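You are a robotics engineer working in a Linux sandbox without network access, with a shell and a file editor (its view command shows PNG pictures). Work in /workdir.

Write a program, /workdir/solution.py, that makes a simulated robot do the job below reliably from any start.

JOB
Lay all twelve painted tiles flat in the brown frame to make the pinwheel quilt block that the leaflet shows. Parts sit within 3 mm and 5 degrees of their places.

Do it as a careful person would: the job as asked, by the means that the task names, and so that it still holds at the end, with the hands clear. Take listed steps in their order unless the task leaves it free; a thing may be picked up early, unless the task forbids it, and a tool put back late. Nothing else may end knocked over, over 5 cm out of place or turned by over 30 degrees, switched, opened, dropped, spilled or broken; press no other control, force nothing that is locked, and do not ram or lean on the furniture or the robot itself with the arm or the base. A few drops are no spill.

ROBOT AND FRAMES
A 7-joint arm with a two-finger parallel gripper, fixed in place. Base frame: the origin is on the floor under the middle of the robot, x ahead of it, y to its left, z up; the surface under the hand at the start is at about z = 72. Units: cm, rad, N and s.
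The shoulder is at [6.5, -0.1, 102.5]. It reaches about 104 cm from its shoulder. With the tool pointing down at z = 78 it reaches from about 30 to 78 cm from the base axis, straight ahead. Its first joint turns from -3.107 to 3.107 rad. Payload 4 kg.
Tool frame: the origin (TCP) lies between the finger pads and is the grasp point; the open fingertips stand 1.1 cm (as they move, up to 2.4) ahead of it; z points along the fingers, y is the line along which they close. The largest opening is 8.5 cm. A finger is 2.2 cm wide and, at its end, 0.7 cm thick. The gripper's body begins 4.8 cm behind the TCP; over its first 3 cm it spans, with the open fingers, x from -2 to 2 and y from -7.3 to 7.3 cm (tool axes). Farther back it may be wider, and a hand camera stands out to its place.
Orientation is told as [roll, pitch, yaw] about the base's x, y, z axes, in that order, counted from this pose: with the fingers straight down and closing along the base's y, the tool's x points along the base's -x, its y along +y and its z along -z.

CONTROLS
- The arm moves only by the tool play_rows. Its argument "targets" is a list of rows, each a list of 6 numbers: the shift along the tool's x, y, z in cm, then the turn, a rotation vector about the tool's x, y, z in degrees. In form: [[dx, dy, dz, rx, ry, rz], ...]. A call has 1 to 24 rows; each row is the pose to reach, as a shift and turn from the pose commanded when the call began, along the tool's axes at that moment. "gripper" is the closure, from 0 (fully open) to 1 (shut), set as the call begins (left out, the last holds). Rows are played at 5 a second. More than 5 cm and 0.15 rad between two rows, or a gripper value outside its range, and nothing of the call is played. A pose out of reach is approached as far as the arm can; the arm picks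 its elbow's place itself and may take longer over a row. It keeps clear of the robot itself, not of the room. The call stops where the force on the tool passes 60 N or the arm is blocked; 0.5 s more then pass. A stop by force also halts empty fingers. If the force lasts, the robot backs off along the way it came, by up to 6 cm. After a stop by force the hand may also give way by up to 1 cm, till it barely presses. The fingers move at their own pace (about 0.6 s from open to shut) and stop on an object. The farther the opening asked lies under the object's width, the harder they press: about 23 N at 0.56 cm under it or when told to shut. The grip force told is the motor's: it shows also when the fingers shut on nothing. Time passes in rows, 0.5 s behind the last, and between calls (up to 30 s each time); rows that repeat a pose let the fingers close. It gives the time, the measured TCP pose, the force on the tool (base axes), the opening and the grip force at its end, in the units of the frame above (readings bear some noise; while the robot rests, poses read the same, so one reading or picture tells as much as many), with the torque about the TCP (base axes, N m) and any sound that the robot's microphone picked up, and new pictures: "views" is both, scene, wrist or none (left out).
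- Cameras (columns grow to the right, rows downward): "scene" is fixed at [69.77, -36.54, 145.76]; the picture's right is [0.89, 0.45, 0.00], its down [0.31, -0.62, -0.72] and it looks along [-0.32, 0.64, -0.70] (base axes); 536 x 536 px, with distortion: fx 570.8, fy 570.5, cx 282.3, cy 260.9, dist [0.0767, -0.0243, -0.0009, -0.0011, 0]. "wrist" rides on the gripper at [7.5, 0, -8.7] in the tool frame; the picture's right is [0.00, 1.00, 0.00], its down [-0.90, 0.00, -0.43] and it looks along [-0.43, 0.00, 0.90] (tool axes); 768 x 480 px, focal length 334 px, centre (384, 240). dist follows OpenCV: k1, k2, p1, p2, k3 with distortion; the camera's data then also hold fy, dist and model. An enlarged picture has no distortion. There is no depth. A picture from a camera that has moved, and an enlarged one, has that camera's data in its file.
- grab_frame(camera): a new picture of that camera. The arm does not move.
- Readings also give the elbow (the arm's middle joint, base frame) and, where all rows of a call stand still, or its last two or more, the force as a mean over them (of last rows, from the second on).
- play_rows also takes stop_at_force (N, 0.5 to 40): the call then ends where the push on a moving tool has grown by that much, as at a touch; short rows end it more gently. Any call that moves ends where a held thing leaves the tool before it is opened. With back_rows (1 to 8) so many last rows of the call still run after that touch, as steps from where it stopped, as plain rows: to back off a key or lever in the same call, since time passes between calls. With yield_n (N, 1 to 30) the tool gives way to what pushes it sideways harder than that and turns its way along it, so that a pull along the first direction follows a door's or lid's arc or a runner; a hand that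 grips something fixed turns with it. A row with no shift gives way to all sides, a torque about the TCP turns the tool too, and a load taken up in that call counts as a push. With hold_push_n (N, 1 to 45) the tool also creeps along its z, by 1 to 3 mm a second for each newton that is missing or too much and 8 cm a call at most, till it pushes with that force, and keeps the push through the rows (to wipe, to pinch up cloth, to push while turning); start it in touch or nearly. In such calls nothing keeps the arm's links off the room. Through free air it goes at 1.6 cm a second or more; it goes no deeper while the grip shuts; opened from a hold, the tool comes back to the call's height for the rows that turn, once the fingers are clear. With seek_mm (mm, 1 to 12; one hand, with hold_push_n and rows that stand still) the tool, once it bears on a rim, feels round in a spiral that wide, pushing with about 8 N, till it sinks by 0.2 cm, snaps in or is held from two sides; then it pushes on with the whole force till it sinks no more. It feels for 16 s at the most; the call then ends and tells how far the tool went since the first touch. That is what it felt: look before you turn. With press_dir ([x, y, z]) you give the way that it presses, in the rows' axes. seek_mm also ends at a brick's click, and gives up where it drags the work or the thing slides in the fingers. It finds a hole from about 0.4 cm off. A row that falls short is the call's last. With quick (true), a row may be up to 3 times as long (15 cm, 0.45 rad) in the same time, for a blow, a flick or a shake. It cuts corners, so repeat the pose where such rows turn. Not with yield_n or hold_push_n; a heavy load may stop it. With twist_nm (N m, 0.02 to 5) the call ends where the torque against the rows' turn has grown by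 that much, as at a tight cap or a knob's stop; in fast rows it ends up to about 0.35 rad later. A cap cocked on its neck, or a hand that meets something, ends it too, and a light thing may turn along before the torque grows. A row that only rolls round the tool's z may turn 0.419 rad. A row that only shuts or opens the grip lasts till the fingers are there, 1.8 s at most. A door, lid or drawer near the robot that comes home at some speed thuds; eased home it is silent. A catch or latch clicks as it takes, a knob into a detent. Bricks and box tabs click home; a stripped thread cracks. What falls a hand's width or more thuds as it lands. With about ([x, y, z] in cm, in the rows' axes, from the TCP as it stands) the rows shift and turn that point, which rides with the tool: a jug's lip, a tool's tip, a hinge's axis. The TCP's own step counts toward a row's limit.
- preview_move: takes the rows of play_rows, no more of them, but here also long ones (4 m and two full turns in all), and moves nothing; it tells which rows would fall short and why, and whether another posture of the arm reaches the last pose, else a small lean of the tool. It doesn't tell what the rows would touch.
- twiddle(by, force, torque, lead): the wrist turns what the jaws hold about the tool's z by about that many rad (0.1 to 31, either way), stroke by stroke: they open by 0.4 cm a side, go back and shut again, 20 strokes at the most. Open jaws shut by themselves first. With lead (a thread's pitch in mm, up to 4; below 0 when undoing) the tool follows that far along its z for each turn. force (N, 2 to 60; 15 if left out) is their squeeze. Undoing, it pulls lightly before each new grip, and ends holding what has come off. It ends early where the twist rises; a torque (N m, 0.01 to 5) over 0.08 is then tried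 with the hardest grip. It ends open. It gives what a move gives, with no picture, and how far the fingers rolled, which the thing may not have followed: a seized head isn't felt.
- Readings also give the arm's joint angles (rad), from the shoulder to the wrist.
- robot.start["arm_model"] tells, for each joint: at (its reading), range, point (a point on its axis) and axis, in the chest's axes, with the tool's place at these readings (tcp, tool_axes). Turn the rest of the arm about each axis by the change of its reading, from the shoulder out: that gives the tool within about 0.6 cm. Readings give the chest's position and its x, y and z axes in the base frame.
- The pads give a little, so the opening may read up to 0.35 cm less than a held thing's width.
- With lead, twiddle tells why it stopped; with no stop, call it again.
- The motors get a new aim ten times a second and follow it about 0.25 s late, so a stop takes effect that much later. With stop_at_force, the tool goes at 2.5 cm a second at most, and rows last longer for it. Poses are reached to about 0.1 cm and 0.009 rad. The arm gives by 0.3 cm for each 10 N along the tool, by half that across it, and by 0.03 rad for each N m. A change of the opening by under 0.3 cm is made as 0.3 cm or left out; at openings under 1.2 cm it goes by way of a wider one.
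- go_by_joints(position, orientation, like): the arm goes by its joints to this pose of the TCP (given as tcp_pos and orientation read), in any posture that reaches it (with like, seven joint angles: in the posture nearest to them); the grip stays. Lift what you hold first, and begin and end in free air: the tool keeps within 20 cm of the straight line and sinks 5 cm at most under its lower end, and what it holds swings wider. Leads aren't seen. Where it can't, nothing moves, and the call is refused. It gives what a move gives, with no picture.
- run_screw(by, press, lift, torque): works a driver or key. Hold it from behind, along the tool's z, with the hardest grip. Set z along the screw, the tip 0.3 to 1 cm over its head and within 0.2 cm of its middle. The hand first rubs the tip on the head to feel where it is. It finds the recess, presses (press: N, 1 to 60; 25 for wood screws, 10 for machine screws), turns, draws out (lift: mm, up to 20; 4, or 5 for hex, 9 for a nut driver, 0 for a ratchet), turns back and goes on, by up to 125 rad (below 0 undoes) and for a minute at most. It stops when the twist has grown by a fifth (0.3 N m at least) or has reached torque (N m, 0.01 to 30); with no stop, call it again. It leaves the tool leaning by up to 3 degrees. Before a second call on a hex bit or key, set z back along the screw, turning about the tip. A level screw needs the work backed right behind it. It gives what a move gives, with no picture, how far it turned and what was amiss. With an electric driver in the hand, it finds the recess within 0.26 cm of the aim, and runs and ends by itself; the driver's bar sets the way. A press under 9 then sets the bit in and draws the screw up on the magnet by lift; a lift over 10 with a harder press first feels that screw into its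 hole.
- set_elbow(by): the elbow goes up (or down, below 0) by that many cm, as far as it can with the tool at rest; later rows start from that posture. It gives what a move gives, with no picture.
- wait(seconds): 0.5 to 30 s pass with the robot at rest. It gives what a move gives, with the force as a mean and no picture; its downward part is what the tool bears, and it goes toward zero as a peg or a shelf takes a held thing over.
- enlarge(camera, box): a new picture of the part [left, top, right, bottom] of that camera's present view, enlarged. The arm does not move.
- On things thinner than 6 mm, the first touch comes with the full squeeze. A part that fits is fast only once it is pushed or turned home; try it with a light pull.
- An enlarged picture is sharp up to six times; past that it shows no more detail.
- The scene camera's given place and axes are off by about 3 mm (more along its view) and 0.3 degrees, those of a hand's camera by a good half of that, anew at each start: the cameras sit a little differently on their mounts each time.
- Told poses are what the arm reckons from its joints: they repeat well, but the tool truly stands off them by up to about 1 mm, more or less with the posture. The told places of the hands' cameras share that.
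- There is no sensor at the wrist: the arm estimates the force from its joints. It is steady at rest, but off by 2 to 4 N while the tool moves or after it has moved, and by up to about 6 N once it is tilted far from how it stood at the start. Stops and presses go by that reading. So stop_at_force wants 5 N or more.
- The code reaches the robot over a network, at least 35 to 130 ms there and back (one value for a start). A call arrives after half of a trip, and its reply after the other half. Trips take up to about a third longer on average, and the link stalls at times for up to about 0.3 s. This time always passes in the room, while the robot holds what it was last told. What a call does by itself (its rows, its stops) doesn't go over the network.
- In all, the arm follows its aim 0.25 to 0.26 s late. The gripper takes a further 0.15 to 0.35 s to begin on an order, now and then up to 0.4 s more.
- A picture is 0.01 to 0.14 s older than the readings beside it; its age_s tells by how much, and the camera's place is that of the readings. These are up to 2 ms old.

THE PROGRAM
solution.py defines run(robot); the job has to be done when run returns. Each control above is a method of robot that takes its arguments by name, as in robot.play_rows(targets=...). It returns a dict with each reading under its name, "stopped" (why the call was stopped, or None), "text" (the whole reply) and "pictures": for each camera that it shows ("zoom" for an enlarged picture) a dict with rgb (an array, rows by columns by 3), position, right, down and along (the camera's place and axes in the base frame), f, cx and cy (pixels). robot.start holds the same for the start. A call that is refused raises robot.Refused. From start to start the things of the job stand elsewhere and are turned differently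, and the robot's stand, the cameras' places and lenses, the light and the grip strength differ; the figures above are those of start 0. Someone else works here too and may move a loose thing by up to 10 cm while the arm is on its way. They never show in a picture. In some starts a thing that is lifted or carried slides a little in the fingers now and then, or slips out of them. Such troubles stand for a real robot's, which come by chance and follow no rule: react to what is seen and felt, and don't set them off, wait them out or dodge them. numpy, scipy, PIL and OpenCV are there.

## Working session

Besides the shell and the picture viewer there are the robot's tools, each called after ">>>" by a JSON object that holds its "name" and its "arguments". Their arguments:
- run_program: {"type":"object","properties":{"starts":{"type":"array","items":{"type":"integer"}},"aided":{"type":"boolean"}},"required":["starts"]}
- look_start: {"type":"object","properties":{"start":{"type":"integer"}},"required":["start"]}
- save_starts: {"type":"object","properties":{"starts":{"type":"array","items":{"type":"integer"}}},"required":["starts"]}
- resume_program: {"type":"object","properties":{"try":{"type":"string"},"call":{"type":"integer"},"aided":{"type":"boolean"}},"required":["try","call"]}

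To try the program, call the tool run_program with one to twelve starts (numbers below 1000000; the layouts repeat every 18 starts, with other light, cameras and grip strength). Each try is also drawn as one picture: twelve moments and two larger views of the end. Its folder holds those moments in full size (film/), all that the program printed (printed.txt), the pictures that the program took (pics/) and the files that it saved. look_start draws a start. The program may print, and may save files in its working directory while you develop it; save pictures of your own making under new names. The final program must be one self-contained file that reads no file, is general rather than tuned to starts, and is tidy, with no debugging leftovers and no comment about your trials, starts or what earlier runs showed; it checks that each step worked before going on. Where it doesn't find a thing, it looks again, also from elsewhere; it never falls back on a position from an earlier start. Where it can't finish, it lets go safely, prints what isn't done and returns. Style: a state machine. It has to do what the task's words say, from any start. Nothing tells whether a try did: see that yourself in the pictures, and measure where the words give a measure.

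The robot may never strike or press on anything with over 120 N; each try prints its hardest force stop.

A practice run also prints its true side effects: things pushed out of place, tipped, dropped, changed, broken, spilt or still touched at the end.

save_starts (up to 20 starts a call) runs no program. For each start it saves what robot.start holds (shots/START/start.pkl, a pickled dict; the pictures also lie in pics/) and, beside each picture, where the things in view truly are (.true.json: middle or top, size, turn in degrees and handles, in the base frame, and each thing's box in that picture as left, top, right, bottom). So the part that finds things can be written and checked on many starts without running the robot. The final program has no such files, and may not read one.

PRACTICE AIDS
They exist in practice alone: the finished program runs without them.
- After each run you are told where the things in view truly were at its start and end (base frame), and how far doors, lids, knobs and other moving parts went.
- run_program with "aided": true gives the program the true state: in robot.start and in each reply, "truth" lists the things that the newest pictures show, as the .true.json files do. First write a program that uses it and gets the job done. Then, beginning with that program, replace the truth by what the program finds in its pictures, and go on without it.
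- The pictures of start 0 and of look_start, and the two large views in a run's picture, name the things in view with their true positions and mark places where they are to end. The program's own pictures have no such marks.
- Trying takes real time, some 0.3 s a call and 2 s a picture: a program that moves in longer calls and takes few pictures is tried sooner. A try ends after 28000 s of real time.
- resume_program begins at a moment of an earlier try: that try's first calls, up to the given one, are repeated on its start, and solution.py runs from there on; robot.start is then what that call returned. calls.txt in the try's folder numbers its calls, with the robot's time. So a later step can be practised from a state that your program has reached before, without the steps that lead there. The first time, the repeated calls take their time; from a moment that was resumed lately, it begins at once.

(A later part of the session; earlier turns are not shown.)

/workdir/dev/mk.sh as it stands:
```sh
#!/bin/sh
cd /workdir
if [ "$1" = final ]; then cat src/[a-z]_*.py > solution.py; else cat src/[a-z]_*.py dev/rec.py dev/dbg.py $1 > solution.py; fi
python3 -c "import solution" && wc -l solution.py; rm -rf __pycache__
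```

```bash
cd /workdir && cat src/e_job.py
```

```text
# ---------------------------------------------------------------- the job

GRIP_DEPTH = 0.55
BACK_OFF = 4.5
HOVER_GAP = 0.25
PUSH_GAP = 0.45
LEAST_ROOM = 0.12
CLOSE_UP = [114, 0, 654, 338]
MAX_TRIES, MAX_MENDS = 24, 6

# tool is the pose to close at, and held is the tile's pose in tool axes once it is lifted.
Grasp = namedtuple("Grasp", "cost tool opening held room")
Push = namedtuple("Push", "gain start end")


def grip_on(width, flip, pitch, roll, offset, depth):
    """The tool's pose in a tile's axes, with the fingertips' middle at a depth under the top face."""
    axes = turn((roll, 0, 0)) @ turn((0, pitch, 0)) @ turn(UP * flip) @ DOWN
    return Pose((offset, 0, -depth), axes) @ Pose(-UP * fingertip_lead(width))


class Job:
    """The state machine. Each state is a method that returns the next state, or None at the end.

    number is the slot being worked on, tile the tile, and held its pose in tool axes while it is held.
    """

    def __init__(self, robot):
        self.arm = Arm(robot)
        self.grey, self.mount = USUAL_GREY, Pose()
        self.table = None
        self.number = self.tile = self.grasp = self.held = self.push = None
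        self.clearing = False
        self.tries = Counter()

    def run(self):
        state = self.find_frame
        while state:
            try:
                state = state()
            except Stopped:
                state = self.recover

    def spent(self, key, limit):
        self.tries[key] += 1
        return self.tries[key] > limit

    # ------------------------------------------------------------ looking and moving

    @property
    def up(self):
        """The direction of the design's top, towards the leaflet."""
        return self.table.frame.pose.yaw + np.pi / 2

    def easy_facing(self):
        return self.up + np.clip(wrap(facing_of(self.arm.aim) - self.up), -1.6, 1.6)

    def look(self, box=None):
        view = View(self.arm.picture(box=box), self.grey, self.mount)
        view.blank_hand(self.arm.pose, self.arm.opening)
        if self.table:
            view.learn_grey(self.table.bare_board())
        if self.held:
            self.tile.pose = self.arm.pose @ self.held
        return view

    def look_again(self, tile):
        """Forget a loose tile and look for it from higher up, from another side each time. Returns it if found."""
        table, point = self.table, tile.middle()
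        self.tries["look"] += 1
        self.rise()
        table.loose.remove(tile)
        facing, aside = self.up + 1.5 * np.sin(2 * self.tries["look"]), 7 * (-1) ** self.tries["look"]
        self.travel(self.viewpoint(point, facing, 27, aside), opening=WIDE_OPEN)
        table.take_stock(self.look(), point, 20)
        return table.nearest(tile.colour, point, 6.0)

    def tip_points(self, opening):
        """Points on the fingertips and on what they hold, in tool axes."""
        load = [Tile(self.tile.colour, self.held).corners()] if self.held else []
        return np.vstack([finger_points(opening), *load])

    def leaflet_room(self, tool):
        if not (self.table and self.table.leaflet):
            return np.inf
        return self.table.leaflet.distance(tool(np.vstack([HAND_BODY, self.tip_points(6.0)]))).min()

    def finger_room(self, tool, opening, tile):
        """How far the tool can sink before its fingertips meet something other than the tile."""
        return room_over(self.table.solids(tool.p, tile), tool(finger_points(opening)), 0.2).min()

    def viewpoint(self, point, facing, height, aside=0.0):
        """A tool pose that shows a point from a height, leant about the point as far as it has to be."""
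        place = Pose.level(point, facing)((0.24 * height - CAMERA[0], aside, height + CAMERA[2]))
        across = heading(self.arm.azimuth(point) - np.pi / 2)
        options = []
        for lean, spin in product(np.arange(-0.3, 0.7, 0.05), (0, -0.4, 0.4, -0.8, 0.8)):
            tool = Pose(point, turn(across * lean) @ turn(UP * spin)) @ hand_down(place - point, facing)
            trouble = max(self.arm.strain(tool) - 0.6, 0) + max(2.0 - self.leaflet_room(tool), 0)
            options.append((10 * trouble + abs(lean) + abs(spin) / 2, tool))
        return min(options, key=lambda option: option[0])[1]

    def travel(self, goal, opening=None):
        """Go from one raised pose to another, keeping in front of the leaflet."""
        ends, back, middle = (self.arm.aim, goal), heading(self.up), self.table.board.pose.p
        needed = min(1.5, *map(self.leaflet_room, ends)) - 0.1
        for limit in (np.inf, 10, 6, 2, -2):
            vias = [end.moved(-back * max((end.p - middle) @ back - limit, 0)) for end in ends]
            if all(self.leaflet_room(pose) >= needed for pose in self.arm.way(*vias, 2.0)):
                break
        self.arm.move(*(vias if limit < np.inf else ()), goal, opening=opening)

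    def raised(self, tool):
        """The pose, lifted until the fingers and what they hold pass over everything on the table."""
        lowest = tool(np.vstack([self.tip_points(0.0), self.tip_points(self.arm.opening)]))[:, 2].min()
        return tool.moved(UP * max(self.table.highest() + 2.0 - lowest, 0))

    def rise(self):
        self.arm.move(self.raised(self.arm.aim), stride=1.0)

    def stroke(self, start, end):
        """Lower the shut fingertips beside a tile, push it, draw back and rise."""
        arm = self.arm
        self.travel(self.raised(start), opening=0)
        if arm.creep(start, stride=0.4):
            arm.creep(end, stride=0.1 + norm(end.p - start.p) / 20)
            arm.move(arm.aim.moved((start.p - end.p) * 0.2 / norm(start.p - end.p)))
        self.rise()

    def measure_hold(self, view):
        """Fit the held tile and the frame to one view, so that the camera's errors cancel between them.

        Returns for each whether it matches the view.
        """
        slides = [(0, 0), (0, 0.15), (0, -0.15), (0.8, 0), (-0.8, 0), (0, 0.35), (0, -0.35), (0, 0.6), (0, -0.6)]
        starts = [self.tile.pose @ Pose((shift, 0, 0), turn((0, pitch, 0))) for shift, pitch in slides]
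        needed = max(0.88 - 0.04 * self.tries[self.number], 0.6)
        tile_seen = fit_from(self.tile, starts, [view], self.table.block(), HELD_SPREAD) > needed
        if tile_seen:
            self.held = self.arm.pose.inverse() @ self.tile.pose
        return tile_seen, self.table.refit_block(view, [self.tile])

    # ------------------------------------------------------------ planning

    def way_to_lay(self, tile, held):
        """The held pose, the right way round, if it lets the tile go straight into its slot; else None."""
        place = self.table.place(self.number)
        held = min(tile.ways(held), key=lambda way: abs(self.arm.swing(place @ way.inverse())))
        return held if self.can_lay(tile, held) else None

    def can_lay(self, tile, held):
        depth = -held.inverse()(finger_points(tile.width))[:, 2].min()
        tool = self.table.place(self.number) @ held.inverse()
        return (not self.clearing and 0.25 < depth < 0.9 and Pose(R=tool.R @ DOWN).tilt < 0.2
                and self.arm.strain(tool) < 1 and self.leaflet_room(tool) > 1)

    def plan_grasp(self, tile):
        """The grasp that is most nearly square to the tile and that the arm and the fingers have room for."""
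        width, solids = tile.width, self.table.solids(tile.pose.p, tile)
        offsets = (0, -2, 2, -4, 4) if tile.colour == "blue" else (0,)
        shapes = grid(np.arange(-6, 7) * 0.08, np.arange(-4, 5) * 0.06, offsets, (1.6, 0.8))
        oddities = np.abs(shapes - [0, 0, 0, 1.6]) @ [4, 10, 0.1, 0.5]
        best = Grasp(np.inf, None, None, None, None)
        for oddity, (pitch, roll, offset, spare) in zip(np.sort(oddities), shapes[oddities.argsort()]):
            if oddity >= best.cost:
                break
            depth = GRIP_DEPTH + 0.3 * width * abs(roll) + 0.5 * abs(pitch)
            for flip in (0, np.pi):
                tool = tile.pose @ grip_on(width, flip, pitch, roll, offset, depth)
                strain = max(self.arm.strain(tool), self.arm.strain(tool @ Pose(-UP * BACK_OFF)))
                cost = oddity + 0.6 * strain + 30 * max(strain - 1, 0)
                cost += 0.08 * abs(self.arm.swing(tool) - self.arm.swing(self.arm.aim))
                if cost >= best.cost:
                    continue
                fingers = tool(np.vstack([finger_points(width + spare), finger_points(width + 0.2)]))
                room = min(solid.distance(fingers).min() for solid in solids)
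                cost += 3 * max(0.35 - room, 0) + 30 * max(LEAST_ROOM - room, 0)
                cost += 3 * max(1.2 - self.leaflet_room(tool), 0)
                held = grip_on(width, flip, pitch, 0, offset, depth).inverse()
                if cost < best.cost and not self.way_to_lay(tile, held):
                    cost += 0.7
                if cost < best.cost:
                    best = Grasp(cost, tool, width + spare, held, room)
        return best

    def plan_push(self, tile, goal, least_gain):
        """The straight push with the shut fingertips that takes a tile nearest to a goal, or None."""
        middle = tile.outline.mean(0)
        radius = norm(tile.outline - middle) / np.sqrt(len(tile.outline))
        best = None
        for ((a, b, _), normal), lever in product(zip(tile.rims(), tile.normals), (0, -1, 1, -2, 2, -5, 5)):
            share = ((middle - a) @ (b - a) / norm(b - a) + lever) / norm(b - a)
            facing = goal.yaw + np.arctan2(normal[1], normal[0])
            point, outward = np.r_[a + share * (b - a), 0], heading(facing)
            edge = tile.pose(point) + outward * THICK * max(-tile.pose.R[:, 2] @ outward, 0)
            length = (edge - goal(point)) @ outward
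            gain = length / np.hypot(1, lever / radius)
            if not 0.12 < share < 0.88 or gain <= (best.gain if best else least_gain):
                continue
            over = edge + outward * (FINGER_WIDTH / 2 + PUSH_GAP) + UP * (fingertip_lead(0) + 3)
            path = [hand_down(over - outward * step, facing) for step in np.linspace(0, PUSH_GAP + length, 4)]
            depth = min(1.1, min(self.finger_room(pose, 0, tile) for pose in path) - 3.15)
            ways = [[pose.moved(-UP * (3 + depth)) @ spun(flip) for pose in (path[0], path[-1])] for flip in (0, np.pi)]
            ways = [ends for ends in ways if all(self.arm.strain(end) < 1 < self.leaflet_room(end) for end in ends)]
            if depth > 0.35 and ways:
                best = Push(gain, *min(ways, key=lambda ends: abs(self.arm.swing(ends[0]))))
        return best

    def free_spot(self):
        """The held tile's pose at a free and handy spot on the board."""
        table, arm, tile = self.table, self.arm, self.tile
        shapes = [np.c_[shape, np.zeros(len(shape))] for shape in (tile.outline, rectangle(2.6, tile.width + 4))]
        spots = [table.board.pose @ Pose.level((x, y, THICK), yaw)
                 for x, y, yaw in product(range(-36, 37, 2), np.arange(-12, 12.1, 1.5), np.arange(8) * np.pi / 4)]
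        spots = [spot for spot in spots if table.beyond_board(spot(shapes[0])) < -0.2]
        outlines = [np.array([spot(shape)[:, :2] for spot in spots]) for shape in shapes]
        room = np.min([gap_between(outline, thing.footprint())
                       for outline in outlines for thing in (table.frame, *table.loose)], axis=0)

        def cost(index):
            tool = spots[index] @ self.held.inverse()
            square = spots[index] @ grip_on(tile.width, 0, 0, 0, 0, GRIP_DEPTH)
            return (3 * max(1.2 - room[index], 0) + 3 * arm.strain(tool) + max(4 - self.leaflet_room(tool), 0)
                    + 0.5 * abs(abs(arm.swing(square)) - np.pi / 2) + 0.01 * norm(tool.p - arm.aim.p)
                    + 0.1 * max(abs(norm(square.p[:2] - arm.shoulder[:2]) - 48) - 14, 0))

        return spots[min(np.argsort(-room)[:max(300, (room > 1.2).sum())], key=cost)]

    # ------------------------------------------------------------ states: getting to know the table

    def find_frame(self):
        """Go to where the scene camera shows the frame; failing that, look around with the hand."""
        arm, rim_z = self.arm, TABLE_Z + BOARD_THICK + FRAME_HEIGHT
        if self.spent("start", 4):
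            return self.give_up
        self.table, views = None, [View(arm.picture("scene"))]
        score, guess = spot_frame(views[0], rim_z)
        points = [guess.p] if score > 0.3 else []
        points += [(*(arm.shoulder + 48 * heading(angle))[:2], rim_z) for angle in (0, 0.5, 1, -0.5, -1, 1.5, -1.5)]
        for point in np.array(points):
            try:
                arm.unfold(self.viewpoint(point, arm.azimuth(point) - 1.4, 40))
            except Stopped:
                continue
            arm.move(arm.aim, opening=WIDE_OPEN)
            views.append(self.look())
            frame = locate_frame(views[-1], rim_z, 1.0)
            if frame:
                wings = grid(np.r_[-38:-18, 18:38], np.arange(-8, 9), [-FRAME_HEIGHT])
                poses = [frame.flat_at(frame.p[2]) @ spun(k * np.pi / 2) for k in range(4)]
                poses = [pose for pose in poses if pose.R[:, 1] @ (pose.p - arm.shoulder) > 0]
                self.table = Table(max(poses, key=lambda pose: sum(view.paint("grey", pose(wings))[0].sum()
                                                                   for view in views)))
                return self.touch_floor
        return self.find_frame

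    def touch_floor(self):
        """Feel the height of the frame's floor, which the camera alone cannot tell apart from its mount."""
        table, arm = self.table, self.arm
        expected = table.rim_z - RIM_HEIGHT + fingertip_lead(0)
        above = hand_down((*table.frame.pose.p[:2], expected + 3), facing_of(arm.aim))
        arm.move(above, opening=0)
        arm.move(above.moved(-UP * 2))
        touched = not arm.creep(above.moved(-UP * 4), stride=0.12)
        error = arm.pose.p[2] - expected
        arm.move(above.moved(UP * 5), stride=2.0)
        if not touched or abs(error) > 0.9:
            return self.find_frame
        self.table = Table(table.frame.pose.moved(UP * error))
        return self.calibrate_camera

    def calibrate_camera(self):
        views = []
        for facing, height in ((-1.7, 24), (-0.9, 16), (0, 24), (0.9, 16), (1.7, 24)):
            self.arm.move(self.viewpoint(self.table.frame.pose.p, self.up + facing, height), opening=WIDE_OPEN)
            views.append(self.look())
        self.grey = np.mean([view.grey for view in views], axis=0)
        mount, share = calibrate(self.table.frame, views)
        if share < 0.85:
            return self.find_frame
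        self.mount = mount
        return self.survey

    def survey(self):
        """Look along the whole board; later rounds look from other places and farther out."""
        table, views, rounds = self.table, [], self.tries["survey"]
        if self.spent("survey", 12):
< truncated lines 290-310 >
...umber is None:
            return self.report
        if self.spent(self.number, MAX_TRIES):
            return self.give_up
        self.clearing = bool(table.strays())
        tiles = table.strays()[:1] or [tile for tile in table.loose if tile.colour == DESIGN[self.number].colour]
        if not tiles:
            return self.survey
        plans = [(self.plan_grasp(tile), tile) for tile in tiles if not tile.stands]
        self.grasp, self.tile = min(plans, key=lambda plan: plan[0].cost, default=(None, tiles[0]))
        return self.inspect if plans else self.topple

    def inspect(self):
        """Measure the tile from one side and from just over the grasp, and end there."""
        table, last = self.table, self.tile
        facing = facing_of(self.grasp.tool)
        aside = -7 * np.sign(heading(facing + np.pi / 2) @ (last.pose.p - table.board.pose.p) or 1)
        self.travel(self.viewpoint(last.pose.p, facing, 19, aside), opening=WIDE_OPEN)
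        views = [self.look()]
        table.take_stock(views[0], last.pose.p, 16)
        self.tile = tile = table.nearest(last.colour, last.pose.p, 3.0)
        if tile is None or tile.stands:
            return self.choose
        self.grasp = self.plan_grasp(tile)
        for _ in range(3):
            self.travel(self.grasp.tool @ Pose(-UP * BACK_OFF), opening=tile.width + 2.4)
            views.append(self.look())
            if table.refit(tile, views) < max(0.75 - 0.02 * self.tries[self.number], 0.55) or table.is_gone(views[-1], tile):
                break
            before, self.grasp = self.grasp, self.plan_grasp(tile)
            change = before.tool.step_to(self.grasp.tool)
            if self.grasp.room < LEAST_ROOM or self.tries["miss"] >= 2:
                return self.shove
            if norm(change[:3]) < 1.5 and norm(change[3:]) < 0.25:
                return self.pick
        self.look_again(tile)
        return self.choose

    def topple(self):
        """Tip over a tile that stands on a side, to where it has the most room to fall."""
        table, arm = self.table, self.arm
        self.tile = tile = self.look_again(self.tile)
        if tile is None or not tile.stands:
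            return self.choose
        middle, corners = tile.middle(), tile.corners()
        contact = middle + UP * (0.65 * (corners[:, 2].max() - middle[2]) + fingertip_lead(0))
        across, options = np.arctan2(tile.pose.R[1, 2], tile.pose.R[0, 2]), []
        for way, flip in product((across, across + np.pi), (0, np.pi)):
            reach = ((middle - corners) @ heading(way)).max() + FINGER_WIDTH / 2 + PUSH_GAP
            start, end = (hand_down(contact + heading(way) * step, way + flip) for step in (-reach, 0.7))
            fallen = np.vstack([tile.sole() + heading(way) * step + UP * 0.4 for step in (1, 2, 3)])
            clash = np.mean([solid.distance(fallen) < 0 for solid in table.solids(middle, tile)], axis=1).sum()
            trouble = max(arm.strain(start), arm.strain(end), 2 - self.leaflet_room(end), 2 - self.leaflet_room(start),
                          1 - self.finger_room(start, 0, tile))
            options.append((max(trouble, 0.9) + clash + 0.1 * max(table.beyond_board(fallen), 0), start, end))
        self.stroke(*min(options, key=lambda option: option[0])[1:])
        self.look_again(tile)
        return self.verify if table.frame.distance(middle)[0] < 6 else self.choose

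    def shove(self):
        """Push a tile that the fingers cannot get around to where they can."""
        table, tile, here = self.table, self.tile, self.tile.pose
        solids, underside = table.solids(here.p, tile), tile.face_points() - here.R[:, 2] * (THICK - 0.3)
        self.tries["miss"], options = 0, []
        for normal, length in product(tile.normals, (1.5, 3.0, 6.0)):
            way = -spun(here.yaw)((*normal, 0)) * length
            push = self.plan_push(tile, here.moved(way), length / 2)
            if push:
                swept = np.vstack([underside + way * share for share in (0.3, 0.6, 1.0)])
                clash = max(0, *(-solid.distance(swept).min() for solid in solids))
                tile.pose = here.moved(way)
                cost = self.plan_grasp(tile).cost + 15 * clash + max(table.beyond_board(tile.pose.p) + 2, 0)
                options.append((cost + 0.1 * length, push, tile.pose))
                tile.pose = here
        if not options:
            self.travel(self.grasp.tool @ Pose(-UP * BACK_OFF))
            return self.pick
        _, push, goal = min(options, key=lambda option: option[0])
        self.rise()
        self.stroke(push.start, push.end)
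        tile.pose = goal
        return self.verify if self.clearing else self.choose

    def pick(self):
        arm, tile, grasp = self.arm, self.tile, self.grasp
        arm.move(grasp.tool @ Pose(-UP * 1.8), stride=1.5, opening=grasp.opening)
        if arm.creep(grasp.tool, stride=0.3) or norm(arm.pose.p - grasp.tool.p) < 0.25:
            arm.grip(tile.width - 0.7)
            if arm.loaded and abs(arm.opening - tile.width) < 0.4:
                self.table.loose.remove(tile)
                self.held, self.tries["miss"] = grasp.held, 0
                self.rise()
                return self.carry
            arm.grip(grasp.opening)
        self.tries["miss"] += 1
        arm.move(grasp.tool @ Pose(-UP * BACK_OFF), stride=1.5)
        return self.choose

    def carry(self):
        if not self.arm.loaded:
            return self.recover
        held = self.way_to_lay(self.tile, self.held)
        if not held:
            return self.set_aside
        self.held = held
        self.travel(self.raised(self.table.place(self.number) @ held.inverse()))
        self.tries["align"] = self.tries["insert"] = 0
        return self.align

    def align(self):
        """Bring the tile just over its gap, by what one picture shows of both."""
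        table, arm = self.table, self.arm
        tile_seen, frame_seen = self.measure_hold(self.look())
        if not arm.loaded:
            return self.recover
        if not frame_seen:
            return self.refind_frame
        if not tile_seen or not self.can_lay(self.tile, self.held):
            return self.set_aside
        hover = table.roomiest(self.number).moved(UP * (THICK + HOVER_GAP)) @ self.held.inverse()
        error = arm.pose.step_to(hover)
        if norm(error[:3]) < 0.25 and norm(error[3:]) < 0.03:
            return self.insert
        if self.spent("align", 8):
            return self.set_aside
        arm.move(hover.moved(UP * max(-error[2] - 1, 0.3)), hover, stride=1.0)
        return self.align

    def insert(self):
        """Lower the tile past its neighbours, then past the rim, as far as the fingers can follow."""
        table, arm, tile = self.table, self.arm, self.tile
        places = table.roomiest(self.number), table.roomiest(self.number, rails=True), table.aim(self.number)
        entry, low, final = (place @ self.held.inverse() for place in places)
        room = min(self.finger_room(tool.moved(UP * THICK), tile.width + 0.6, tile) for tool in (entry, low, final))
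        height = max(THICK - room + 0.12, 0.1)
        if height > THICK - 0.25:
            return self.set_aside
        halfway = max(height, THICK - 0.4)
        arm.move(entry.moved(UP * (THICK + HOVER_GAP)))
        arm.creep(entry.moved(UP * halfway), low.moved(UP * halfway), low.moved(UP * height), stride=0.15)
        seen = all(self.measure_hold(self.look()))
        if not arm.loaded:
            return self.recover
        error = tile.pose.step_to(table.aim(self.number))
        sunk = tile.top()[:, 2].max() < table.seat_z + min(height + 0.3, THICK - 0.15)
        if seen and sunk and norm(error[:2]) < 0.9 and abs(error[5]) < 0.1:
            return self.release
        self.rise()
        return self.set_aside if self.spent("insert", 4) else self.align

    def release(self):
        """Slide the tile to its aim, which also pushes back neighbours that stand in the way, and let go."""
        table, arm, tile = self.table, self.arm, self.tile
        aim = table.aim(self.number)
        slid = Pose((*aim.p[:2], tile.pose.p[2]), turn(UP * (aim.yaw - tile.pose.yaw)) @ tile.pose.R)
        arm.creep(slid @ self.held.inverse(), stride=0.1)
        arm.grip(tile.width + 0.6)
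        tile.pose, self.held = aim, None
        table.laid[self.number], self.tries["mend", self.number] = tile, 0
        self.rise()
        return self.verify

    def set_aside(self):
        """Put the tile down on a free spot of the board, to take it again squarely."""
        table, arm, tile = self.table, self.arm, self.tile
        self.rise()
        for _ in range(3):
            spot = self.free_spot()
            tool = spot @ self.held.inverse()
            self.travel(self.raised(tool).moved(UP * 2))
            table.take_stock(self.look(), spot.p, 14, [tile])
            shape = Tile(tile.colour, spot).footprint()
            if all(gap_between(shape, other.footprint()) > 0.4 for other in table.loose):
                break
        arm.move(tool.moved(UP * 2), stride=2.0)
        arm.creep(tool.moved(UP * max(0.1, 2.15 - self.finger_room(arm.aim, tile.width, tile))), stride=0.3)
        if not arm.loaded:
            return self.recover
        arm.grip(tile.width + 1.2)
        tile.pose, self.held = spot, None
        table.loose.append(tile)
        self.rise()
        return self.verify

    # ------------------------------------------------------------ states: checking and mending

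    def verify(self):
        """Look at the frame from two places, and measure each tile in it against the frame."""
        table, facing, views = self.table, self.easy_facing(), []
        for aside in (-6, 6):
            self.travel(self.viewpoint(table.frame.pose.p, facing, 26, aside), opening=WIDE_OPEN)
            view, frame = self.look(CLOSE_UP), Frame(table.frame.pose)
            if fit([frame], [view], table.things()[1:], BLOCK_SPREAD, FINE_REACHES)[0] < 0.6:
                return self.refind_frame
            view.camera = table.frame.pose @ frame.pose.inverse() @ view.camera
            views.append(view)
        table.refit_laid(views)
        table.take_stock(views[-1], table.frame.pose.p, 15)
        if [number for number in range(len(DESIGN)) if number not in table.laid and table.adopt(number)]:
            table.refit_laid(views)
        return self.judge

    def judge(self):
        """Decide whether a laid tile needs a push or a press, or has to come out again.

        A full block with a tile out of place is drawn tighter, by pushing the strips from their aims to their places.
        """
        table = self.table
        if table.strays() and len(table.laid) < len(DESIGN):
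            return self.choose
        full = len(table.laid) == len(DESIGN)
        if full and max(map(table.misplacement, table.laid)) < 0.83:
            return self.report
        for number, tile in sorted(table.laid.items(), key=lambda item: not table.is_raised(item[1])):
            self.number, self.tile = number, tile
            tighten = full and not table.is_raised(tile)
            self.push = self.plan_push(tile, *((table.place(number), 0.05) if tighten else (table.aim(number), 0.16)))
            if (self.push or table.is_raised(tile)) and not self.spent(("mend", number), MAX_MENDS):
                return self.nudge if self.push else self.press
            if table.misplacement(number) > 2:
                table.loose.append(table.laid.pop(number))
                break
        return self.choose

    def nudge(self):
        table, push = self.table, self.push
        self.travel(self.raised(push.start), opening=0)
        before = table.frame.pose
        if table.refit_block(self.look()):
            shift = table.frame.pose(before.inverse()(push.start.p)) - push.start.p
            self.stroke(push.start.moved(shift * [1, 1, 0]), push.end.moved(shift * [1, 1, 0]))
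        return self.verify

    def press(self):
        """Press lightly on the raised side of a tile that is caught in its gap, and feel whether it is flat."""
        points = self.tile.face_points()
        point = points[points[:, 2] >= np.percentile(points[:, 2], 65)].mean(0)
        tool = hand_down((*point[:2], self.table.seat_z + fingertip_lead(0) + 0.05), self.easy_facing())
        self.travel(self.raised(tool), opening=0)
        self.arm.creep(tool, stride=0.25, force=10)
        if self.arm.pose.p[2] < tool.p[2] + 0.12:
            self.table.felt_flat.add(self.tile)
        self.rise()
        return self.verify

    def refind_frame(self):
        """The frame is not where it was: look for it from higher up, from one side and then the other."""
        table = self.table
        if self.spent("refind", 12):
            return self.give_up
        self.rise()
        self.travel(self.viewpoint(table.frame.pose.p, self.up + (-1) ** self.tries["refind"] * 1.4, 40))
        found, yaw = locate_frame(self.look(), table.rim_z, 0.05), table.frame.pose.yaw
        if not found:
            return self.refind_frame
        table.put_frame(Pose.level((*found.p[:2], table.rim_z), yaw + wrap(found.yaw - yaw, np.pi / 2)))
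        return self.carry if self.held else self.verify

    def recover(self):
        """After a stopped move or a lost tile: get clear, and look where the tile has come to lie."""
        arm = self.arm
        if self.spent("recover", 60):
            return self.give_up
        arm.aim = arm.pose
        if not (self.table and self.table.leaflet):
            arm.move(arm.aim.moved(UP * 5))
            return self.find_frame
        arm.play([arm.aim] * 2)
        if self.held and arm.loaded:
            self.rise()
            return self.carry
        self.held = None
        point = arm.pose.flat_at(self.table.rim_z).p
        self.rise()
        self.travel(self.viewpoint(point, facing_of(arm.aim), 30), opening=WIDE_OPEN)
        self.table.take_stock(self.look(), point, 24)
        return self.verify if self.table.frame.distance(point)[0] < 14 else self.choose

    def give_up(self):
        """Lower what is held until it rests, let go and get clear."""
        arm = self.arm
        with suppress(Stopped):
            if self.held and arm.loaded:
                drop = arm.aim(self.tip_points(arm.opening))[:, 2].min() - TABLE_Z
                arm.creep(arm.aim.moved(-UP * drop), stride=0.4)
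                arm.grip(self.tile.width + 1.2)
            arm.move(arm.aim.moved(UP * 8), stride=1.5)
        return self.report

    def report(self):
        laid = self.table.laid if self.table else {}
        undone = [f"{slot.colour} tile {number + 1} is {'out of place' if number in laid else 'not laid'}"
                  for number, slot in enumerate(DESIGN) if number not in laid or self.table.misplacement(number) > 1]
        print("Not done: " + ", ".join(undone) if undone else "All twelve tiles lie in their places.")


def run(robot):
    Job(robot).run()
```

```bash
cd /workdir && sed -n 284,314p src/e_job.py; cat dev/rec.py dev/dbg.py dev/x_chaos.py dev/sum.py dev/resume.py dev/t23.py dev/bview.py dev/pics.py
```

```text
        return self.survey

    def survey(self):
        """Look along the whole board; later rounds look from other places and farther out."""
        table, views, rounds = self.table, [], self.tries["survey"]
        if self.spent("survey", 12):
            return self.give_up
        places = (-42, -24, 0, 24, 42) if rounds % 2 == 0 else (-52, -33, -13, 13, 33, 52)
        centres = [table.board.pose((x, 0, THICK)) for x in places]
        for x, centre in zip(places, centres):
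            facing = self.up + (np.pi / 2 - 0.3 * (rounds // 2)) * (1 if x <= 0 else -1)
            self.travel(self.viewpoint(centre, facing, 36), opening=WIDE_OPEN)
            views.append(self.look())
        if not table.leaflet:
            fit([table.board], views, [], [3, 3, 0.01, 0.001, 0.001, 0.05], (2, 1.5, 1, 0.5, 0.3, 0.2))
            table.leaflet = spot_leaflet(views, table.frame.pose)
        for view, centre in zip(views, centres):
            table.take_stock(view, centre, 30)
        return self.verify if table.laid else self.choose

    # ------------------------------------------------------------ states: one tile

    def choose(self):
        """Clear strays out of the frame first; else fill the next slot in the leaflet's order."""
        table = self.table
        self.number = next((number for number in range(len(DESIGN)) if number not in table.laid), None)
        if self.number is None:
            return self.report
        if self.spent(self.number, MAX_TRIES):
            return self.give_up
        self.clearing = bool(table.strays())

# ======== development only: record everything
import pickle, time, traceback
np.set_printoptions(precision=2, suppress=True, linewidth=200)
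class Rec:
    def __init__(s, robot):
        s.r=robot; s.Refused=robot.Refused; s.start=robot.start; s.log=[('start',{},s.pack(robot.start))]; s.truth=robot.start.get('truth'); s.t=0
    def pack(s,r):
        r=dict(r); r['pictures']={k:dict(p,rgb=cv2.imencode('.png',p['rgb'])[1]) for k,p in (r.get('pictures') or {}).items()}; return r
    def __getattr__(s,n):
        def f(**kw):
            t0=time.time(); r=getattr(s.r,n)(**kw); r['real']=time.time()-t0; s.log.append((n,kw,s.pack(r)))
            if r.get('truth'): s.truth=r['truth']
            s.t=r.get('time_s',s.t)
            if r.get('stopped'): print(f'   [{len(s.log)-1}] stopped:',str(r['stopped'])[:90])
            return r
        return f
    def save(s): pickle.dump(s.log,open('log.pkl','wb')); print('cpu',round(time.process_time()),{k:round(sum(l[2].get('real',0) for l in s.log if l[0]==k)) for k in ('play_rows','grab_frame')})
def _tt(t):
    y=np.radians(t['yaw']); c=np.array(t['centre'])+[0,0,.7]
    if 'strip' in t['name']: u=Tile('blue',Pose.level(c,y))
    elif 'tri' in t['name']: u=Tile(t['name'].split()[0],Pose.level(c+heading(y+np.radians(225))*TRIANGLE_HEIGHT/2,y+np.radians(135)))
    else: return None
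    u.tilt=t['tilt']; return u
def _f(v,n=2): return '('+' '.join(f'{x:.{n}f}' for x in np.atleast_1d(v))+')'
def _err(job,tile):
    T=job.arm.robot.truth
    if not T: return ''
    us=[u for u in map(_tt,T) if u and u.colour==tile.colour]
    if not us: return 'no truth'
    u=min(us,key=lambda u:norm(u.pose.p-tile.pose.p))
    return f"err{_f(tile.pose.p-u.pose.p)} dyaw {np.degrees(wrap(tile.pose.yaw-u.pose.yaw,np.pi)):.1f} tilt {np.degrees(tile.pose.tilt):.0f}/{u.tilt}"
def _off(job,n,pose):
    o=(job.table.frame.pose@DESIGN[n].place).inverse()@pose
    return f"{_f(o.p)} {np.degrees(wrap(o.yaw,np.pi)):.1f}d t{np.degrees(o.tilt):.1f}"
def _gaps(job,n,tile):
    a=tile.top()[:,:2]; g=[float(gap_between(a,t.top()[:,:2])) for k,t in job.table.laid.items() if k!=n]+[float(gap_between(a,r.top()[:,:2])) for r in job.table.frame.rails() if tile.colour=='blue']
    return _f([x for x in g if x<.6])
_Q=[]; _SNAPS=[]; RESUME=None
_ff=fit_from
def fit_from(*a,**k):
    q=_ff(*a,**k); _Q.append(q); return q
_fit=fit
def fit(b,*a,**k):
    q=_fit(b,*a,**k)
    if isinstance(b[0],Frame): _Q.append(q[0])
    return q
def _trace(name):
    f=getattr(Job,name)
    def g(j):
        _SNAPS.append((len(j.arm.robot.log)-1,name,_enc(j,set())))
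        i=len(j.arm.robot.log); _Q.clear(); t0=time.process_time()
        try: nx=f(j)
        except Stopped: print(f'[{i}] {name} STOPPED',j.arm.pose.p,j.arm.opening,j.arm.squeeze); raise
        n=getattr(nx,'__name__',None); x=''
        if name=='calibrate_camera': x=f'{j.mount.p} {j.table.frame.pose.p} {np.degrees(j.table.frame.pose.yaw):.2f}'
        if name in('survey','recover'): x=' '.join(t.colour[0] for t in j.table.loose) if j.table else ''
        if name=='choose' and n=='inspect': x=f'slot {j.number} {j.tile.colour} {_f(j.tile.pose.p,1)} cost {j.grasp.cost:.2f}'
        if name=='inspect' and n=='pick':
            r=turn_vector((j.tile.pose.inverse()@j.grasp.tool).R@DOWN@turn(-UP*Pose(R=(j.tile.pose.inverse()@j.grasp.tool).R@DOWN).yaw))
            x=f'q{_Q[-1]:.2f} {_err(j,j.tile)} cost {j.grasp.cost:.2f} rp{_f(np.degrees(r[:2]),0)} swing {j.arm.swing(j.grasp.tool):.1f}'
        if name=='pick': x=f'w {j.arm.opening} f {j.arm.squeeze}'
        if name in('align','insert') and j.held and j.number is not None:
            d=j.grasp.held.inverse()@j.held
            x=f'q{_f(_Q[-2:])} hold{_f(d.p)}{_f(np.degrees(turn_vector(d.R)),1)} at {_off(j,j.number,j.tile.pose)} gaps{_gaps(j,j.number,j.tile)}'
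            if name=='insert': x+=f" q3 {[l for l in j.arm.robot.log if 'joint angles' in l[2]][-1][2]['joint angles'][2]:.1f} sw {j.arm.swing(j.arm.aim):.1f}"
        if name=='verify' and j.number in j.table.laid: x=f'q{_f(_Q)} {_off(j,j.number,j.table.laid[j.number].pose)} gaps{_gaps(j,j.number,j.table.laid[j.number])} {_err(j,j.table.laid[j.number])}'
        if name=='report':
            x='\n'+'\n'.join(f'  {k} {_off(j,k,t.pose)} {j.table.misplacement(k):.2f}' for k,t in (j.table.laid.items() if j.table else []))
        if name=='judge' and n in('nudge','press'): x=f'slot {j.number} {_off(j,j.number,j.tile.pose)} gain {j.push.gain if j.push else 0:.2f}'
        if name=='verify' and j.number not in j.table.laid: x=f'q{_f(_Q)} laid {list(j.table.laid)} strays {[(t.colour,_f(t.pose.p,1),round(np.degrees(t.pose.tilt))) for t in j.table.strays()]}'
        if name=='inspect' and n=='shove': x=f'room {j.grasp.room:.2f} cost {j.grasp.cost:.2f}'
        if (name,n) not in(('carry','align'),('release','verify'),('judge','choose')): print(f'[{i}] {name}>{n} {x}')
        return nx
    g.__name__=name; setattr(Job,name,g)
for _n in 'find_frame touch_floor calibrate_camera survey choose inspect pick carry align insert release set_aside verify refind_frame recover report give_up nudge judge press shove topple'.split():
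    if hasattr(Job,_n): _trace(_n)
def run(robot):
    r=Rec(robot)
    import io,contextlib
    buf=io.StringIO()
    try:
        with contextlib.redirect_stdout(buf):
            if RESUME:
                j=_dec(RESUME[1],{},r)
                if RESUME[0] in globals(): globals()[RESUME[0]](j)
                else: j.find_frame=getattr(j,RESUME[0]); j.run()
            else: Job(r).run()
    except Exception: traceback.print_exc()
    pickle.dump(_SNAPS,open('snaps.pkl','wb'))
    open('trace.txt','w').write(buf.getvalue()); r.save(); print(*[l[:150] for l in buf.getvalue().splitlines() if l.startswith(('All','Not'))])
def _enc(o,memo):
    if isinstance(o,Pose): return {'_':'Pose','p':o.p.tolist(),'R':o.R.tolist()}
    if isinstance(o,np.ndarray): return {'_':'arr','v':o.tolist()}
    if isinstance(o,np.generic): return o.item()
    if isinstance(o,Grasp): return {'_':'Grasp','v':[_enc(x,memo) for x in o]}
    if isinstance(o,Push): return {'_':'Push','v':[_enc(x,memo) for x in o]}
    if isinstance(o,Counter): return {'_':'Counter','v':list(o.items())}
    if isinstance(o,dict): return {'_':'dict','v':[(k,_enc(v,memo)) for k,v in o.items()]}
    if isinstance(o,set): return None
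    if isinstance(o,(list,tuple)): return [_enc(x,memo) for x in o]
    if isinstance(o,(Prism,Table,Arm,Job)):
        if id(o) in memo: return {'_':'ref','id':id(o)}
        memo.add(id(o)); return {'_':'obj','c':type(o).__name__,'id':id(o),'v':{k:_enc(v,memo) for k,v in vars(o).items() if k not in('robot','find_frame')}}
    return o
class _Blank:
    def __init__(s): s.clearing=False; s.push=None
def _dec(o,memo,robot):
    if isinstance(o,list): return [_dec(x,memo,robot) for x in o]
    if not isinstance(o,dict): return o
    k=o['_']
    if k=='Pose': return Pose(o['p'],o['R'])
    if k=='arr': return np.array(o['v'])
    if k=='Grasp': return Grasp(*(_dec(o['v'],memo,robot)+[1])[:5])
    if k=='Push': return Push(*_dec(o['v'],memo,robot))
    if k=='Counter': return Counter({(tuple(a) if isinstance(a,list) else a):b for a,b in o['v']})
    if k=='dict': return {a:_dec(b,memo,robot) for a,b in o['v']}
    if k=='ref': return memo[o['id']]
    x=memo[o['id']]=object.__new__(globals()[o['c']])
    for a,b in o['v'].items(): setattr(x,a,_dec(b,memo,robot))
    if o['c']=='Table': x.felt_flat=set()
    if o['c']=='Arm': x.robot=robot
    if o['c']=='Job':
        for a,b in vars(_Blank()).items(): vars(x).setdefault(a,b)
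        if x.grey[0]>0: x.grey=x.grey-np.log(255)
    return x
import zlib
_carry=Job.carry
def carry(j):
    nx=_carry(j)
    if not hasattr(j,'rng'): j.rng=np.random.default_rng(zlib.crc32(j.arm.robot.start['pictures']['wrist']['rgb'].tobytes())+SEED)
    r=j.rng
    if nx==j.align and j.tries['chaos',j.number]<1 and r.random()<RATE:
        j.tries['chaos',j.number]+=1
        a=j.arm.aim; d=heading(r.uniform(0,6.3))*r.choice([.6,2,4,7]); sp=r.uniform(-1,1)*r.choice([.05,.5])
        g=a.moved(d,UP*sp)
        if j.arm.strain(g)<1 and j.leaflet_room(g)>1:
            j.arm.move(g); j.arm.grip(j.tile.width+1.5); print('[0] DROP%d'%j.number,_f(d,1),round(sp,2))
            return j.recover
    return nx
Job.carry=carry
SEED,RATE=0,.45
# compact summary of runs: odd events, final offsets (own measure), final offsets by the truth (if aided)
__name__='x'; exec(open('/workdir/dev/t6.py').read())
import re,os
normal={'choose>inspect','inspect>pick','pick>carry','align>align','align>insert','insert>release','verify>judge','find_frame>touch_floor','touch_floor>calibrate_camera','calibrate_camera>survey','survey>choose','judge>report','report>None'}
for run in sys.argv[1:]:
    T=open(run+'/trace.txt').read().splitlines(); ev=[]
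    for l in T:
        m=re.match(r'\[(\d+)\] (\S+)( STOPPED)?',l)
        if m and m[2] not in normal: ev.append(f'{m[1]}:{m[2]}')
        elif 'stopped:' in l and not l.strip().startswith('[7]'): ev.append(l.split()[0]+('slip' if 'left the tool' in l else 'touch' if 'as was asked' in l else l[l.index('stopped in'):][:60] if 'stopped in' in l else l))
    fin=[float(l.split()[-1]) for l in T if re.match(r'  \d+ \(',l)]
    print(os.path.basename(run),'n',len(fin),'worst %.2f'%(max(fin or [9])*.3),'|',' '.join(ev)[:1500])
# python3 dev/resume.py RUN CALL [state or function] [extra.py]: build a solution.py that goes on from that call
import pickle,sys,os
S=[s for s in pickle.load(open(sys.argv[1]+'/snaps.pkl','rb')) if s[0]==int(sys.argv[2])]
assert S,'no snapshot'
name=sys.argv[3] if len(sys.argv)>3 else S[0][1]
open('/workdir/dev/_resume.py','w').write((open(sys.argv[4]).read() if len(sys.argv)>4 else '')+f'\ninf=np.inf\nRESUME=({name!r},{S[0][2]!r})\n')
print(S[0][:2],'->',name); os.system('/workdir/dev/mk.sh dev/_resume.py')
# re-run one state offline from its snapshot, printing the fits: RUN CALL
exec(open('/workdir/dev/bench.py').read())
run,c=sys.argv[1],int(sys.argv[2]); L=load(run); S=pickle.load(open(run+'/snaps.pkl','rb'))
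k=[k for k,s in enumerate(S) if s[0]==c][-1]; j=_dec(S[k][2],{},None); tb=j.table; ims=[]
_r=Table.refit
def r(s,t,views,held=()):
    p=t.pose; q=_r(s,t,views,held); print('   ',t.colour,len(views),p.p.round(1),'->',t.pose.p.round(1),'tilt',round(np.degrees(t.pose.tilt)),'q %.2f'%q,'err %.2f'%errs(t,tts(L,i))[0]); return q
Table.refit=r
_s=spot_tiles
def spot_tiles(*a):
    f=_s(*a)
    if f: print('  spot',a[2],a[3],[(round(s,2),t.pose.p.round(1)[:2].tolist()) for s,t in f])
    return f
ps=[i for i in pics(L) if c<i<=S[k+1][0]]; print(S[k][1],ps); vs=[]; pt=j.tile.middle()
for n,i in enumerate(ps):
    v=view_at(L,i,j.grey,j.mount); v.learn_grey(tb.bare_board()); vs.append(v); print(i)
    if n==1 and S[k][1]=='inspect': tb.refit(tb.nearest(j.tile.colour,pt,3),vs)
    else: tb.take_stock(v,pt,16 if n==0 and S[k][1]=='inspect' else 20)
    ims.append(label(draw(v,tb.loose,tb.block())[:400],i))
sheet(ims,2,.9)
exec(open('/workdir/dev/bench.py').read())
ims=[]; cache={}
for a in sys.argv[1:]:
    r,i=a.split(':'); i=int(i); run='runs/'+r.replace('_','_start')
    if run not in cache: cache={run:cases(run)}
    L,C=cache[run]; case=[c for c in C if i in c[1]][0]; name=case[0]
    j,tb,v=setup(L,case,i); last=j.tile; tb.loose=[]
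    c=last.pose.p if name=='inspect' else mid(v); tb.take_stock(v,c,16 if name=='inspect' else 30)
    im=draw(v,tb.loose,tb.block())
    for t in tb.loose:
        e,an,tt=errs(t,tts(L,i)); uv=v.project(t.pose.p)
        if e>.4 or an>7: cv2.putText(im,f'{t.colour[0]} e{e:.1f} t{np.degrees(t.pose.tilt):.0f} z{t.pose.p[2]:.1f}',(int(np.clip(uv[0],0,600)),int(np.clip(uv[1],40,460))),0,.6,(255,255,0),2)
    ims.append(label(im[:400],a))
sheet(ims,2,1 if len(ims)<5 else .9)
__name__='x'; exec(open('/workdir/dev/t6.py').read())
ims=[]; cache={}
for a in sys.argv[1:]:
    r,i=a.split(':'); run='runs/'+r.replace('_','_start')
    if run not in cache: cache={run:load(run)}
    L=cache[run]; i=min(k for k in pics(L) if k>=int(i)); ims.append(label(rgb(L,i)[:400],f'{r}:{i}'))
sheet(ims,2,.9)
```

```bash
cd /workdir && cp -r src src_v4 && dev/mk.sh final && sed -n '/^\[6[0-9][0-9]\]/p' runs/019_start16/trace.txt | cut -c1-220 | head -60
```

```text
1580 solution.py
[604] align>align q(1.00 0.96) hold(-0.05 -0.04 -0.00)(-0.0 -0.4 0.2) at (-0.05 0.01 3.46) 0.2d t0.4 gaps(0.23 0.06 0.18 0.20 0.47 -0.02 0.45 0.16)
[606] align>insert q(1.00 0.95) hold(-0.06 -0.06 -0.01)(-0.1 -0.4 0.2) at (0.02 -0.11 1.66) -0.3d t0.1 gaps(0.08 0.13 0.10 0.30 0.53 0.12 0.55 0.08)
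[607] insert>release q(1.00 0.97) hold(-0.01 -0.02 -0.01)(-0.0 -0.1 0.1) at (0.01 -0.10 0.61) -0.3d t0.5 gaps(0.10 0.13 0.11 0.28 0.52 0.11 0.54 0.09) q3 -0.0 sw -0.9
[613] verify>judge q(1.00 0.99 1.00 0.97 0.99 1.00 1.00 0.98 0.91 0.94 1.00 0.98 1.00) (0.03 0.06 0.00) -0.2d t0.1 gaps(0.21 -0.02 0.26 0.20 0.54 0.01 0.43 0.24) err(0.02 0.01 0.00) dyaw -0.2 tilt 0/0
[617] choose>inspect slot 11 cream (45.3 23.4 74.0) cost 0.03
[617] inspect>pick q1.00 err(-0.00 0.08 -0.02) dyaw 0.4 tilt 0/0 cost 0.00 rp(0 0) swing -1.3
[621] pick>carry w 4.16 f 37.3
[628] recover>verify c c c
[632] verify>judge q(1.00 1.00 0.97 0.98 0.99 1.00 0.98 0.54 0.57 0.72 0.72 0.92 0.70 0.70 0.89 1.00 0.43 1.00 0.52 0.75) laid [0, 1, 2, 3, 4, 5, 6, 7, 8, 9, 10] strays [('cream', '(44.6 40.5 74.0)', 0)]
[636] choose>inspect slot 11 cream (44.6 40.5 74.0) cost 21.14
[636] inspect>choose 
[643] choose>inspect slot 11 cream (44.3 41.0 74.0) cost 22.86
[643] inspect>choose 
[650] choose>inspect slot 11 cream (46.1 39.5 74.0) cost 19.79
[650] inspect>choose 
[657] choose>inspect slot 11 cream (44.5 41.2 74.0) cost 23.38
[657] inspect>choose 
[664] choose>inspect slot 11 cream (44.5 39.9 74.0) cost 23.58
[664] inspect>shove room -0.44 cost 20.83
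[668] shove>pick 
[669] pick>choose w 5.0 f 0.1
[672] choose>inspect slot 11 cream (46.0 39.7 74.1) cost 20.82
[672] inspect>choose 
[679] choose>inspect slot 11 cream (45.2 39.9 74.0) cost 21.36
[679] inspect>shove room -0.34 cost 19.48
[683] shove>pick 
[684] pick>choose w 5.04 f 0.0
[687] choose>inspect slot 11 cream (46.2 39.6 73.9) cost 19.48
[687] inspect>shove room -0.44 cost 20.55
[691] shove>pick 
[692] pick>choose w 5.04 f 0.1
[695] choose>inspect slot 11 cream (46.0 39.8 74.1) cost 20.54
[695] inspect>choose 
```

>>> {"name": "run_program", "arguments": {"starts": [36,37]}}

```text
start 36: the program ran to its end; ended at 412 s after 292 calls; force stops 0; side effects: none; picture: runs/020_start36/film.png
truly, at the start (base frame, cm): border strip middle [8.7, 63.4, 73.3], turned 46.0 degrees; red triangle tile middle [29.3, 57.2, 73.3], turned -35.0 degrees; cream triangle tile middle [38.6, 11.3, 72.9], turned 158.0 degrees; border strip middle [59.2, 14.4, 73.3], turned 43.0 degrees; yellow triangle tile middle [58.6, 26.8, 73.3], turned 50.0 degrees; cream triangle tile middle [11.9, 53.4, 73.3], turned -125.0 degrees; border strip middle [59.1, 2.8, 73.3], turned -162.0 degrees; red triangle tile middle [53.7, 34.1, 73.3], turned 69.0 degrees; cream triangle tile middle [17.5, 46.1, 73.3], turned -122.0 degrees; border strip middle [1.2, 65.4, 73.3], turned 38.0 degrees; yellow triangle tile middle [19.1, 63.4, 73.3], turned 145.0 degrees; cream triangle tile middle [42.2, 24.6, 73.3], turned -136.0 degrees
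truly, at the end (base frame, cm): border strip middle [30.0, 36.8, 74.1], turned 135.0 degrees; red triangle tile middle [40.3, 40.9, 74.1], turned 45.0 degrees; cream triangle tile middle [40.4, 41.1, 74.1], turned -135.0 degrees; border strip middle [31.8, 47.1, 74.1], turned 45.0 degrees; yellow triangle tile middle [35.9, 36.8, 74.1], turned -45.0 degrees; cream triangle tile middle [36.1, 36.7, 74.1], turned 135.0 degrees; border strip middle [40.3, 35.0, 74.1], turned -135.0 degrees; red triangle tile middle [31.8, 41.1, 74.1], turned -135.0 degrees; cream triangle tile middle [36.0, 45.3, 74.1], turned -45.0 degrees; border strip middle [42.1, 45.3, 74.1], turned 135.0 degrees; yellow triangle tile middle [36.2, 45.3, 74.1], turned 136.0 degrees; cream triangle tile middle [31.7, 41.0, 74.1], turned 45.0 degrees; block frame middle [36.1, 41.0, 73.3], turned -45.0 degrees; quilt project board middle [34.6, 39.6, 72.3], turned -45.0 degrees; quilt block leaflet middle [58.3, 57.3, 85.3], turned -39.0 degrees
All twelve tiles lie in their places.

start 37: the program ran to its end; ended at 575 s after 398 calls; force stops 0; side effects: none; picture: runs/020_start37/film.png
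truly, at the start (base frame, cm): border strip middle [46.0, 35.0, 73.3], turned 72.0 degrees; red triangle tile middle [44.6, 22.1, 73.3], turned 103.0 degrees; cream triangle tile middle [42.0, -12.1, 73.3], turned 52.0 degrees; border strip middle [42.0, -31.7, 73.3], turned -2.0 degrees; yellow triangle tile middle [50.4, -22.5, 73.3], turned 5.0 degrees; cream triangle tile middle [31.6, 31.5, 73.3], turned 32.0 degrees; border strip middle [34.8, -21.9, 73.3], turned 4.0 degrees; red triangle tile middle [52.6, -11.8, 73.3], turned 110.0 degrees; cream triangle tile middle [28.0, 17.1, 73.3], turned 116.0 degrees; border strip middle [38.0, 48.4, 73.1], turned -178.0 degrees; yellow triangle tile middle [53.6, 33.8, 73.3], turned 89.0 degrees; cream triangle tile middle [29.9, -32.7, 73.3], turned 94.0 degrees; quilt project board middle [42.5, 3.5, 72.3], turned -90.0 degrees; block frame middle [44.5, 3.5, 73.3], turned -90.0 degrees
truly, at the end (base frame, cm): border strip middle [37.3, 4.7, 74.1], turned 90.0 degrees; red triangle tile middle [41.6, 6.6, 74.1], turned -180.0 degrees; cream triangle tile middle [41.5, 0.5, 74.1], turned 90.0 degrees; border strip middle [43.4, -3.8, 74.1], turned 0.0 degrees; yellow triangle tile middle [47.4, 6.3, 74.1], turned 90.0 degrees; cream triangle tile middle [41.5, 6.5, 74.1], turned 0.0 degrees; border strip middle [45.8, 10.7, 74.1], turned 0.0 degrees; red triangle tile middle [47.5, 0.3, 74.1], turned 0.0 degrees; cream triangle tile middle [47.5, 6.6, 74.1], turned -90.0 degrees; border strip middle [51.7, 2.2, 74.1], turned -90.0 degrees; yellow triangle tile middle [41.4, 0.5, 74.1], turned -90.0 degrees; cream triangle tile middle [47.6, 0.4, 74.1], turned -180.0 degrees; block frame middle [44.6,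 3.5, 73.3], turned -90.0 degrees; quilt project board middle [42.5, 3.5, 72.3], turned -90.0 degrees; quilt block leaflet middle [69.2, 6.8, 85.3], turned -91.0 degrees
All twelve tiles lie in their places.
```

```bash
cd /workdir && ls runs/020_start37 runs/020_start37/film runs/020_start37/pics | head -60; cat runs/020_start37/printed.txt; head -5 runs/020_start37/calls.txt
```

```text
runs/020_start37:
calls.txt
film
film.png
pics
printed.txt
solution.py

runs/020_start37/film:
00_0s.png
01_22s.png
02_71s.png
03_97s.png
04_122s.png
05_153s.png
06_196s.png
07_248s.png
08_307s.png
09_380s.png
10_472s.png
11_575s.png

runs/020_start37/pics:
000_scene.json
000_scene.png
000_wrist.json
000_wrist.png
001_scene.json
001_scene.png
005_wrist.json
005_wrist.png
013_wrist.json
013_wrist.png
015_wrist.json
015_wrist.png
018_wrist.json
018_wrist.png
020_wrist.json
020_wrist.png
022_wrist.json
022_wrist.png
025_wrist.json
025_wrist.png
027_wrist.json
027_wrist.png
029_wrist.json
029_wrist.png
032_wrist.json
032_wrist.png
034_wrist.json
034_wrist.png
037_wrist.json
037_wrist.png
039_wrist.json
039_wrist.png
047_wrist.json
047_wrist.png
049_wrist.json
049_wrist.png
053_wrist.json
All twelve tiles lie in their places.
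1 0.1 s grab_frame
2 12.1 s go_by_joints
3 13.1 s play_rows
4 13.2 s grab_frame
5 16.4 s play_rows
```

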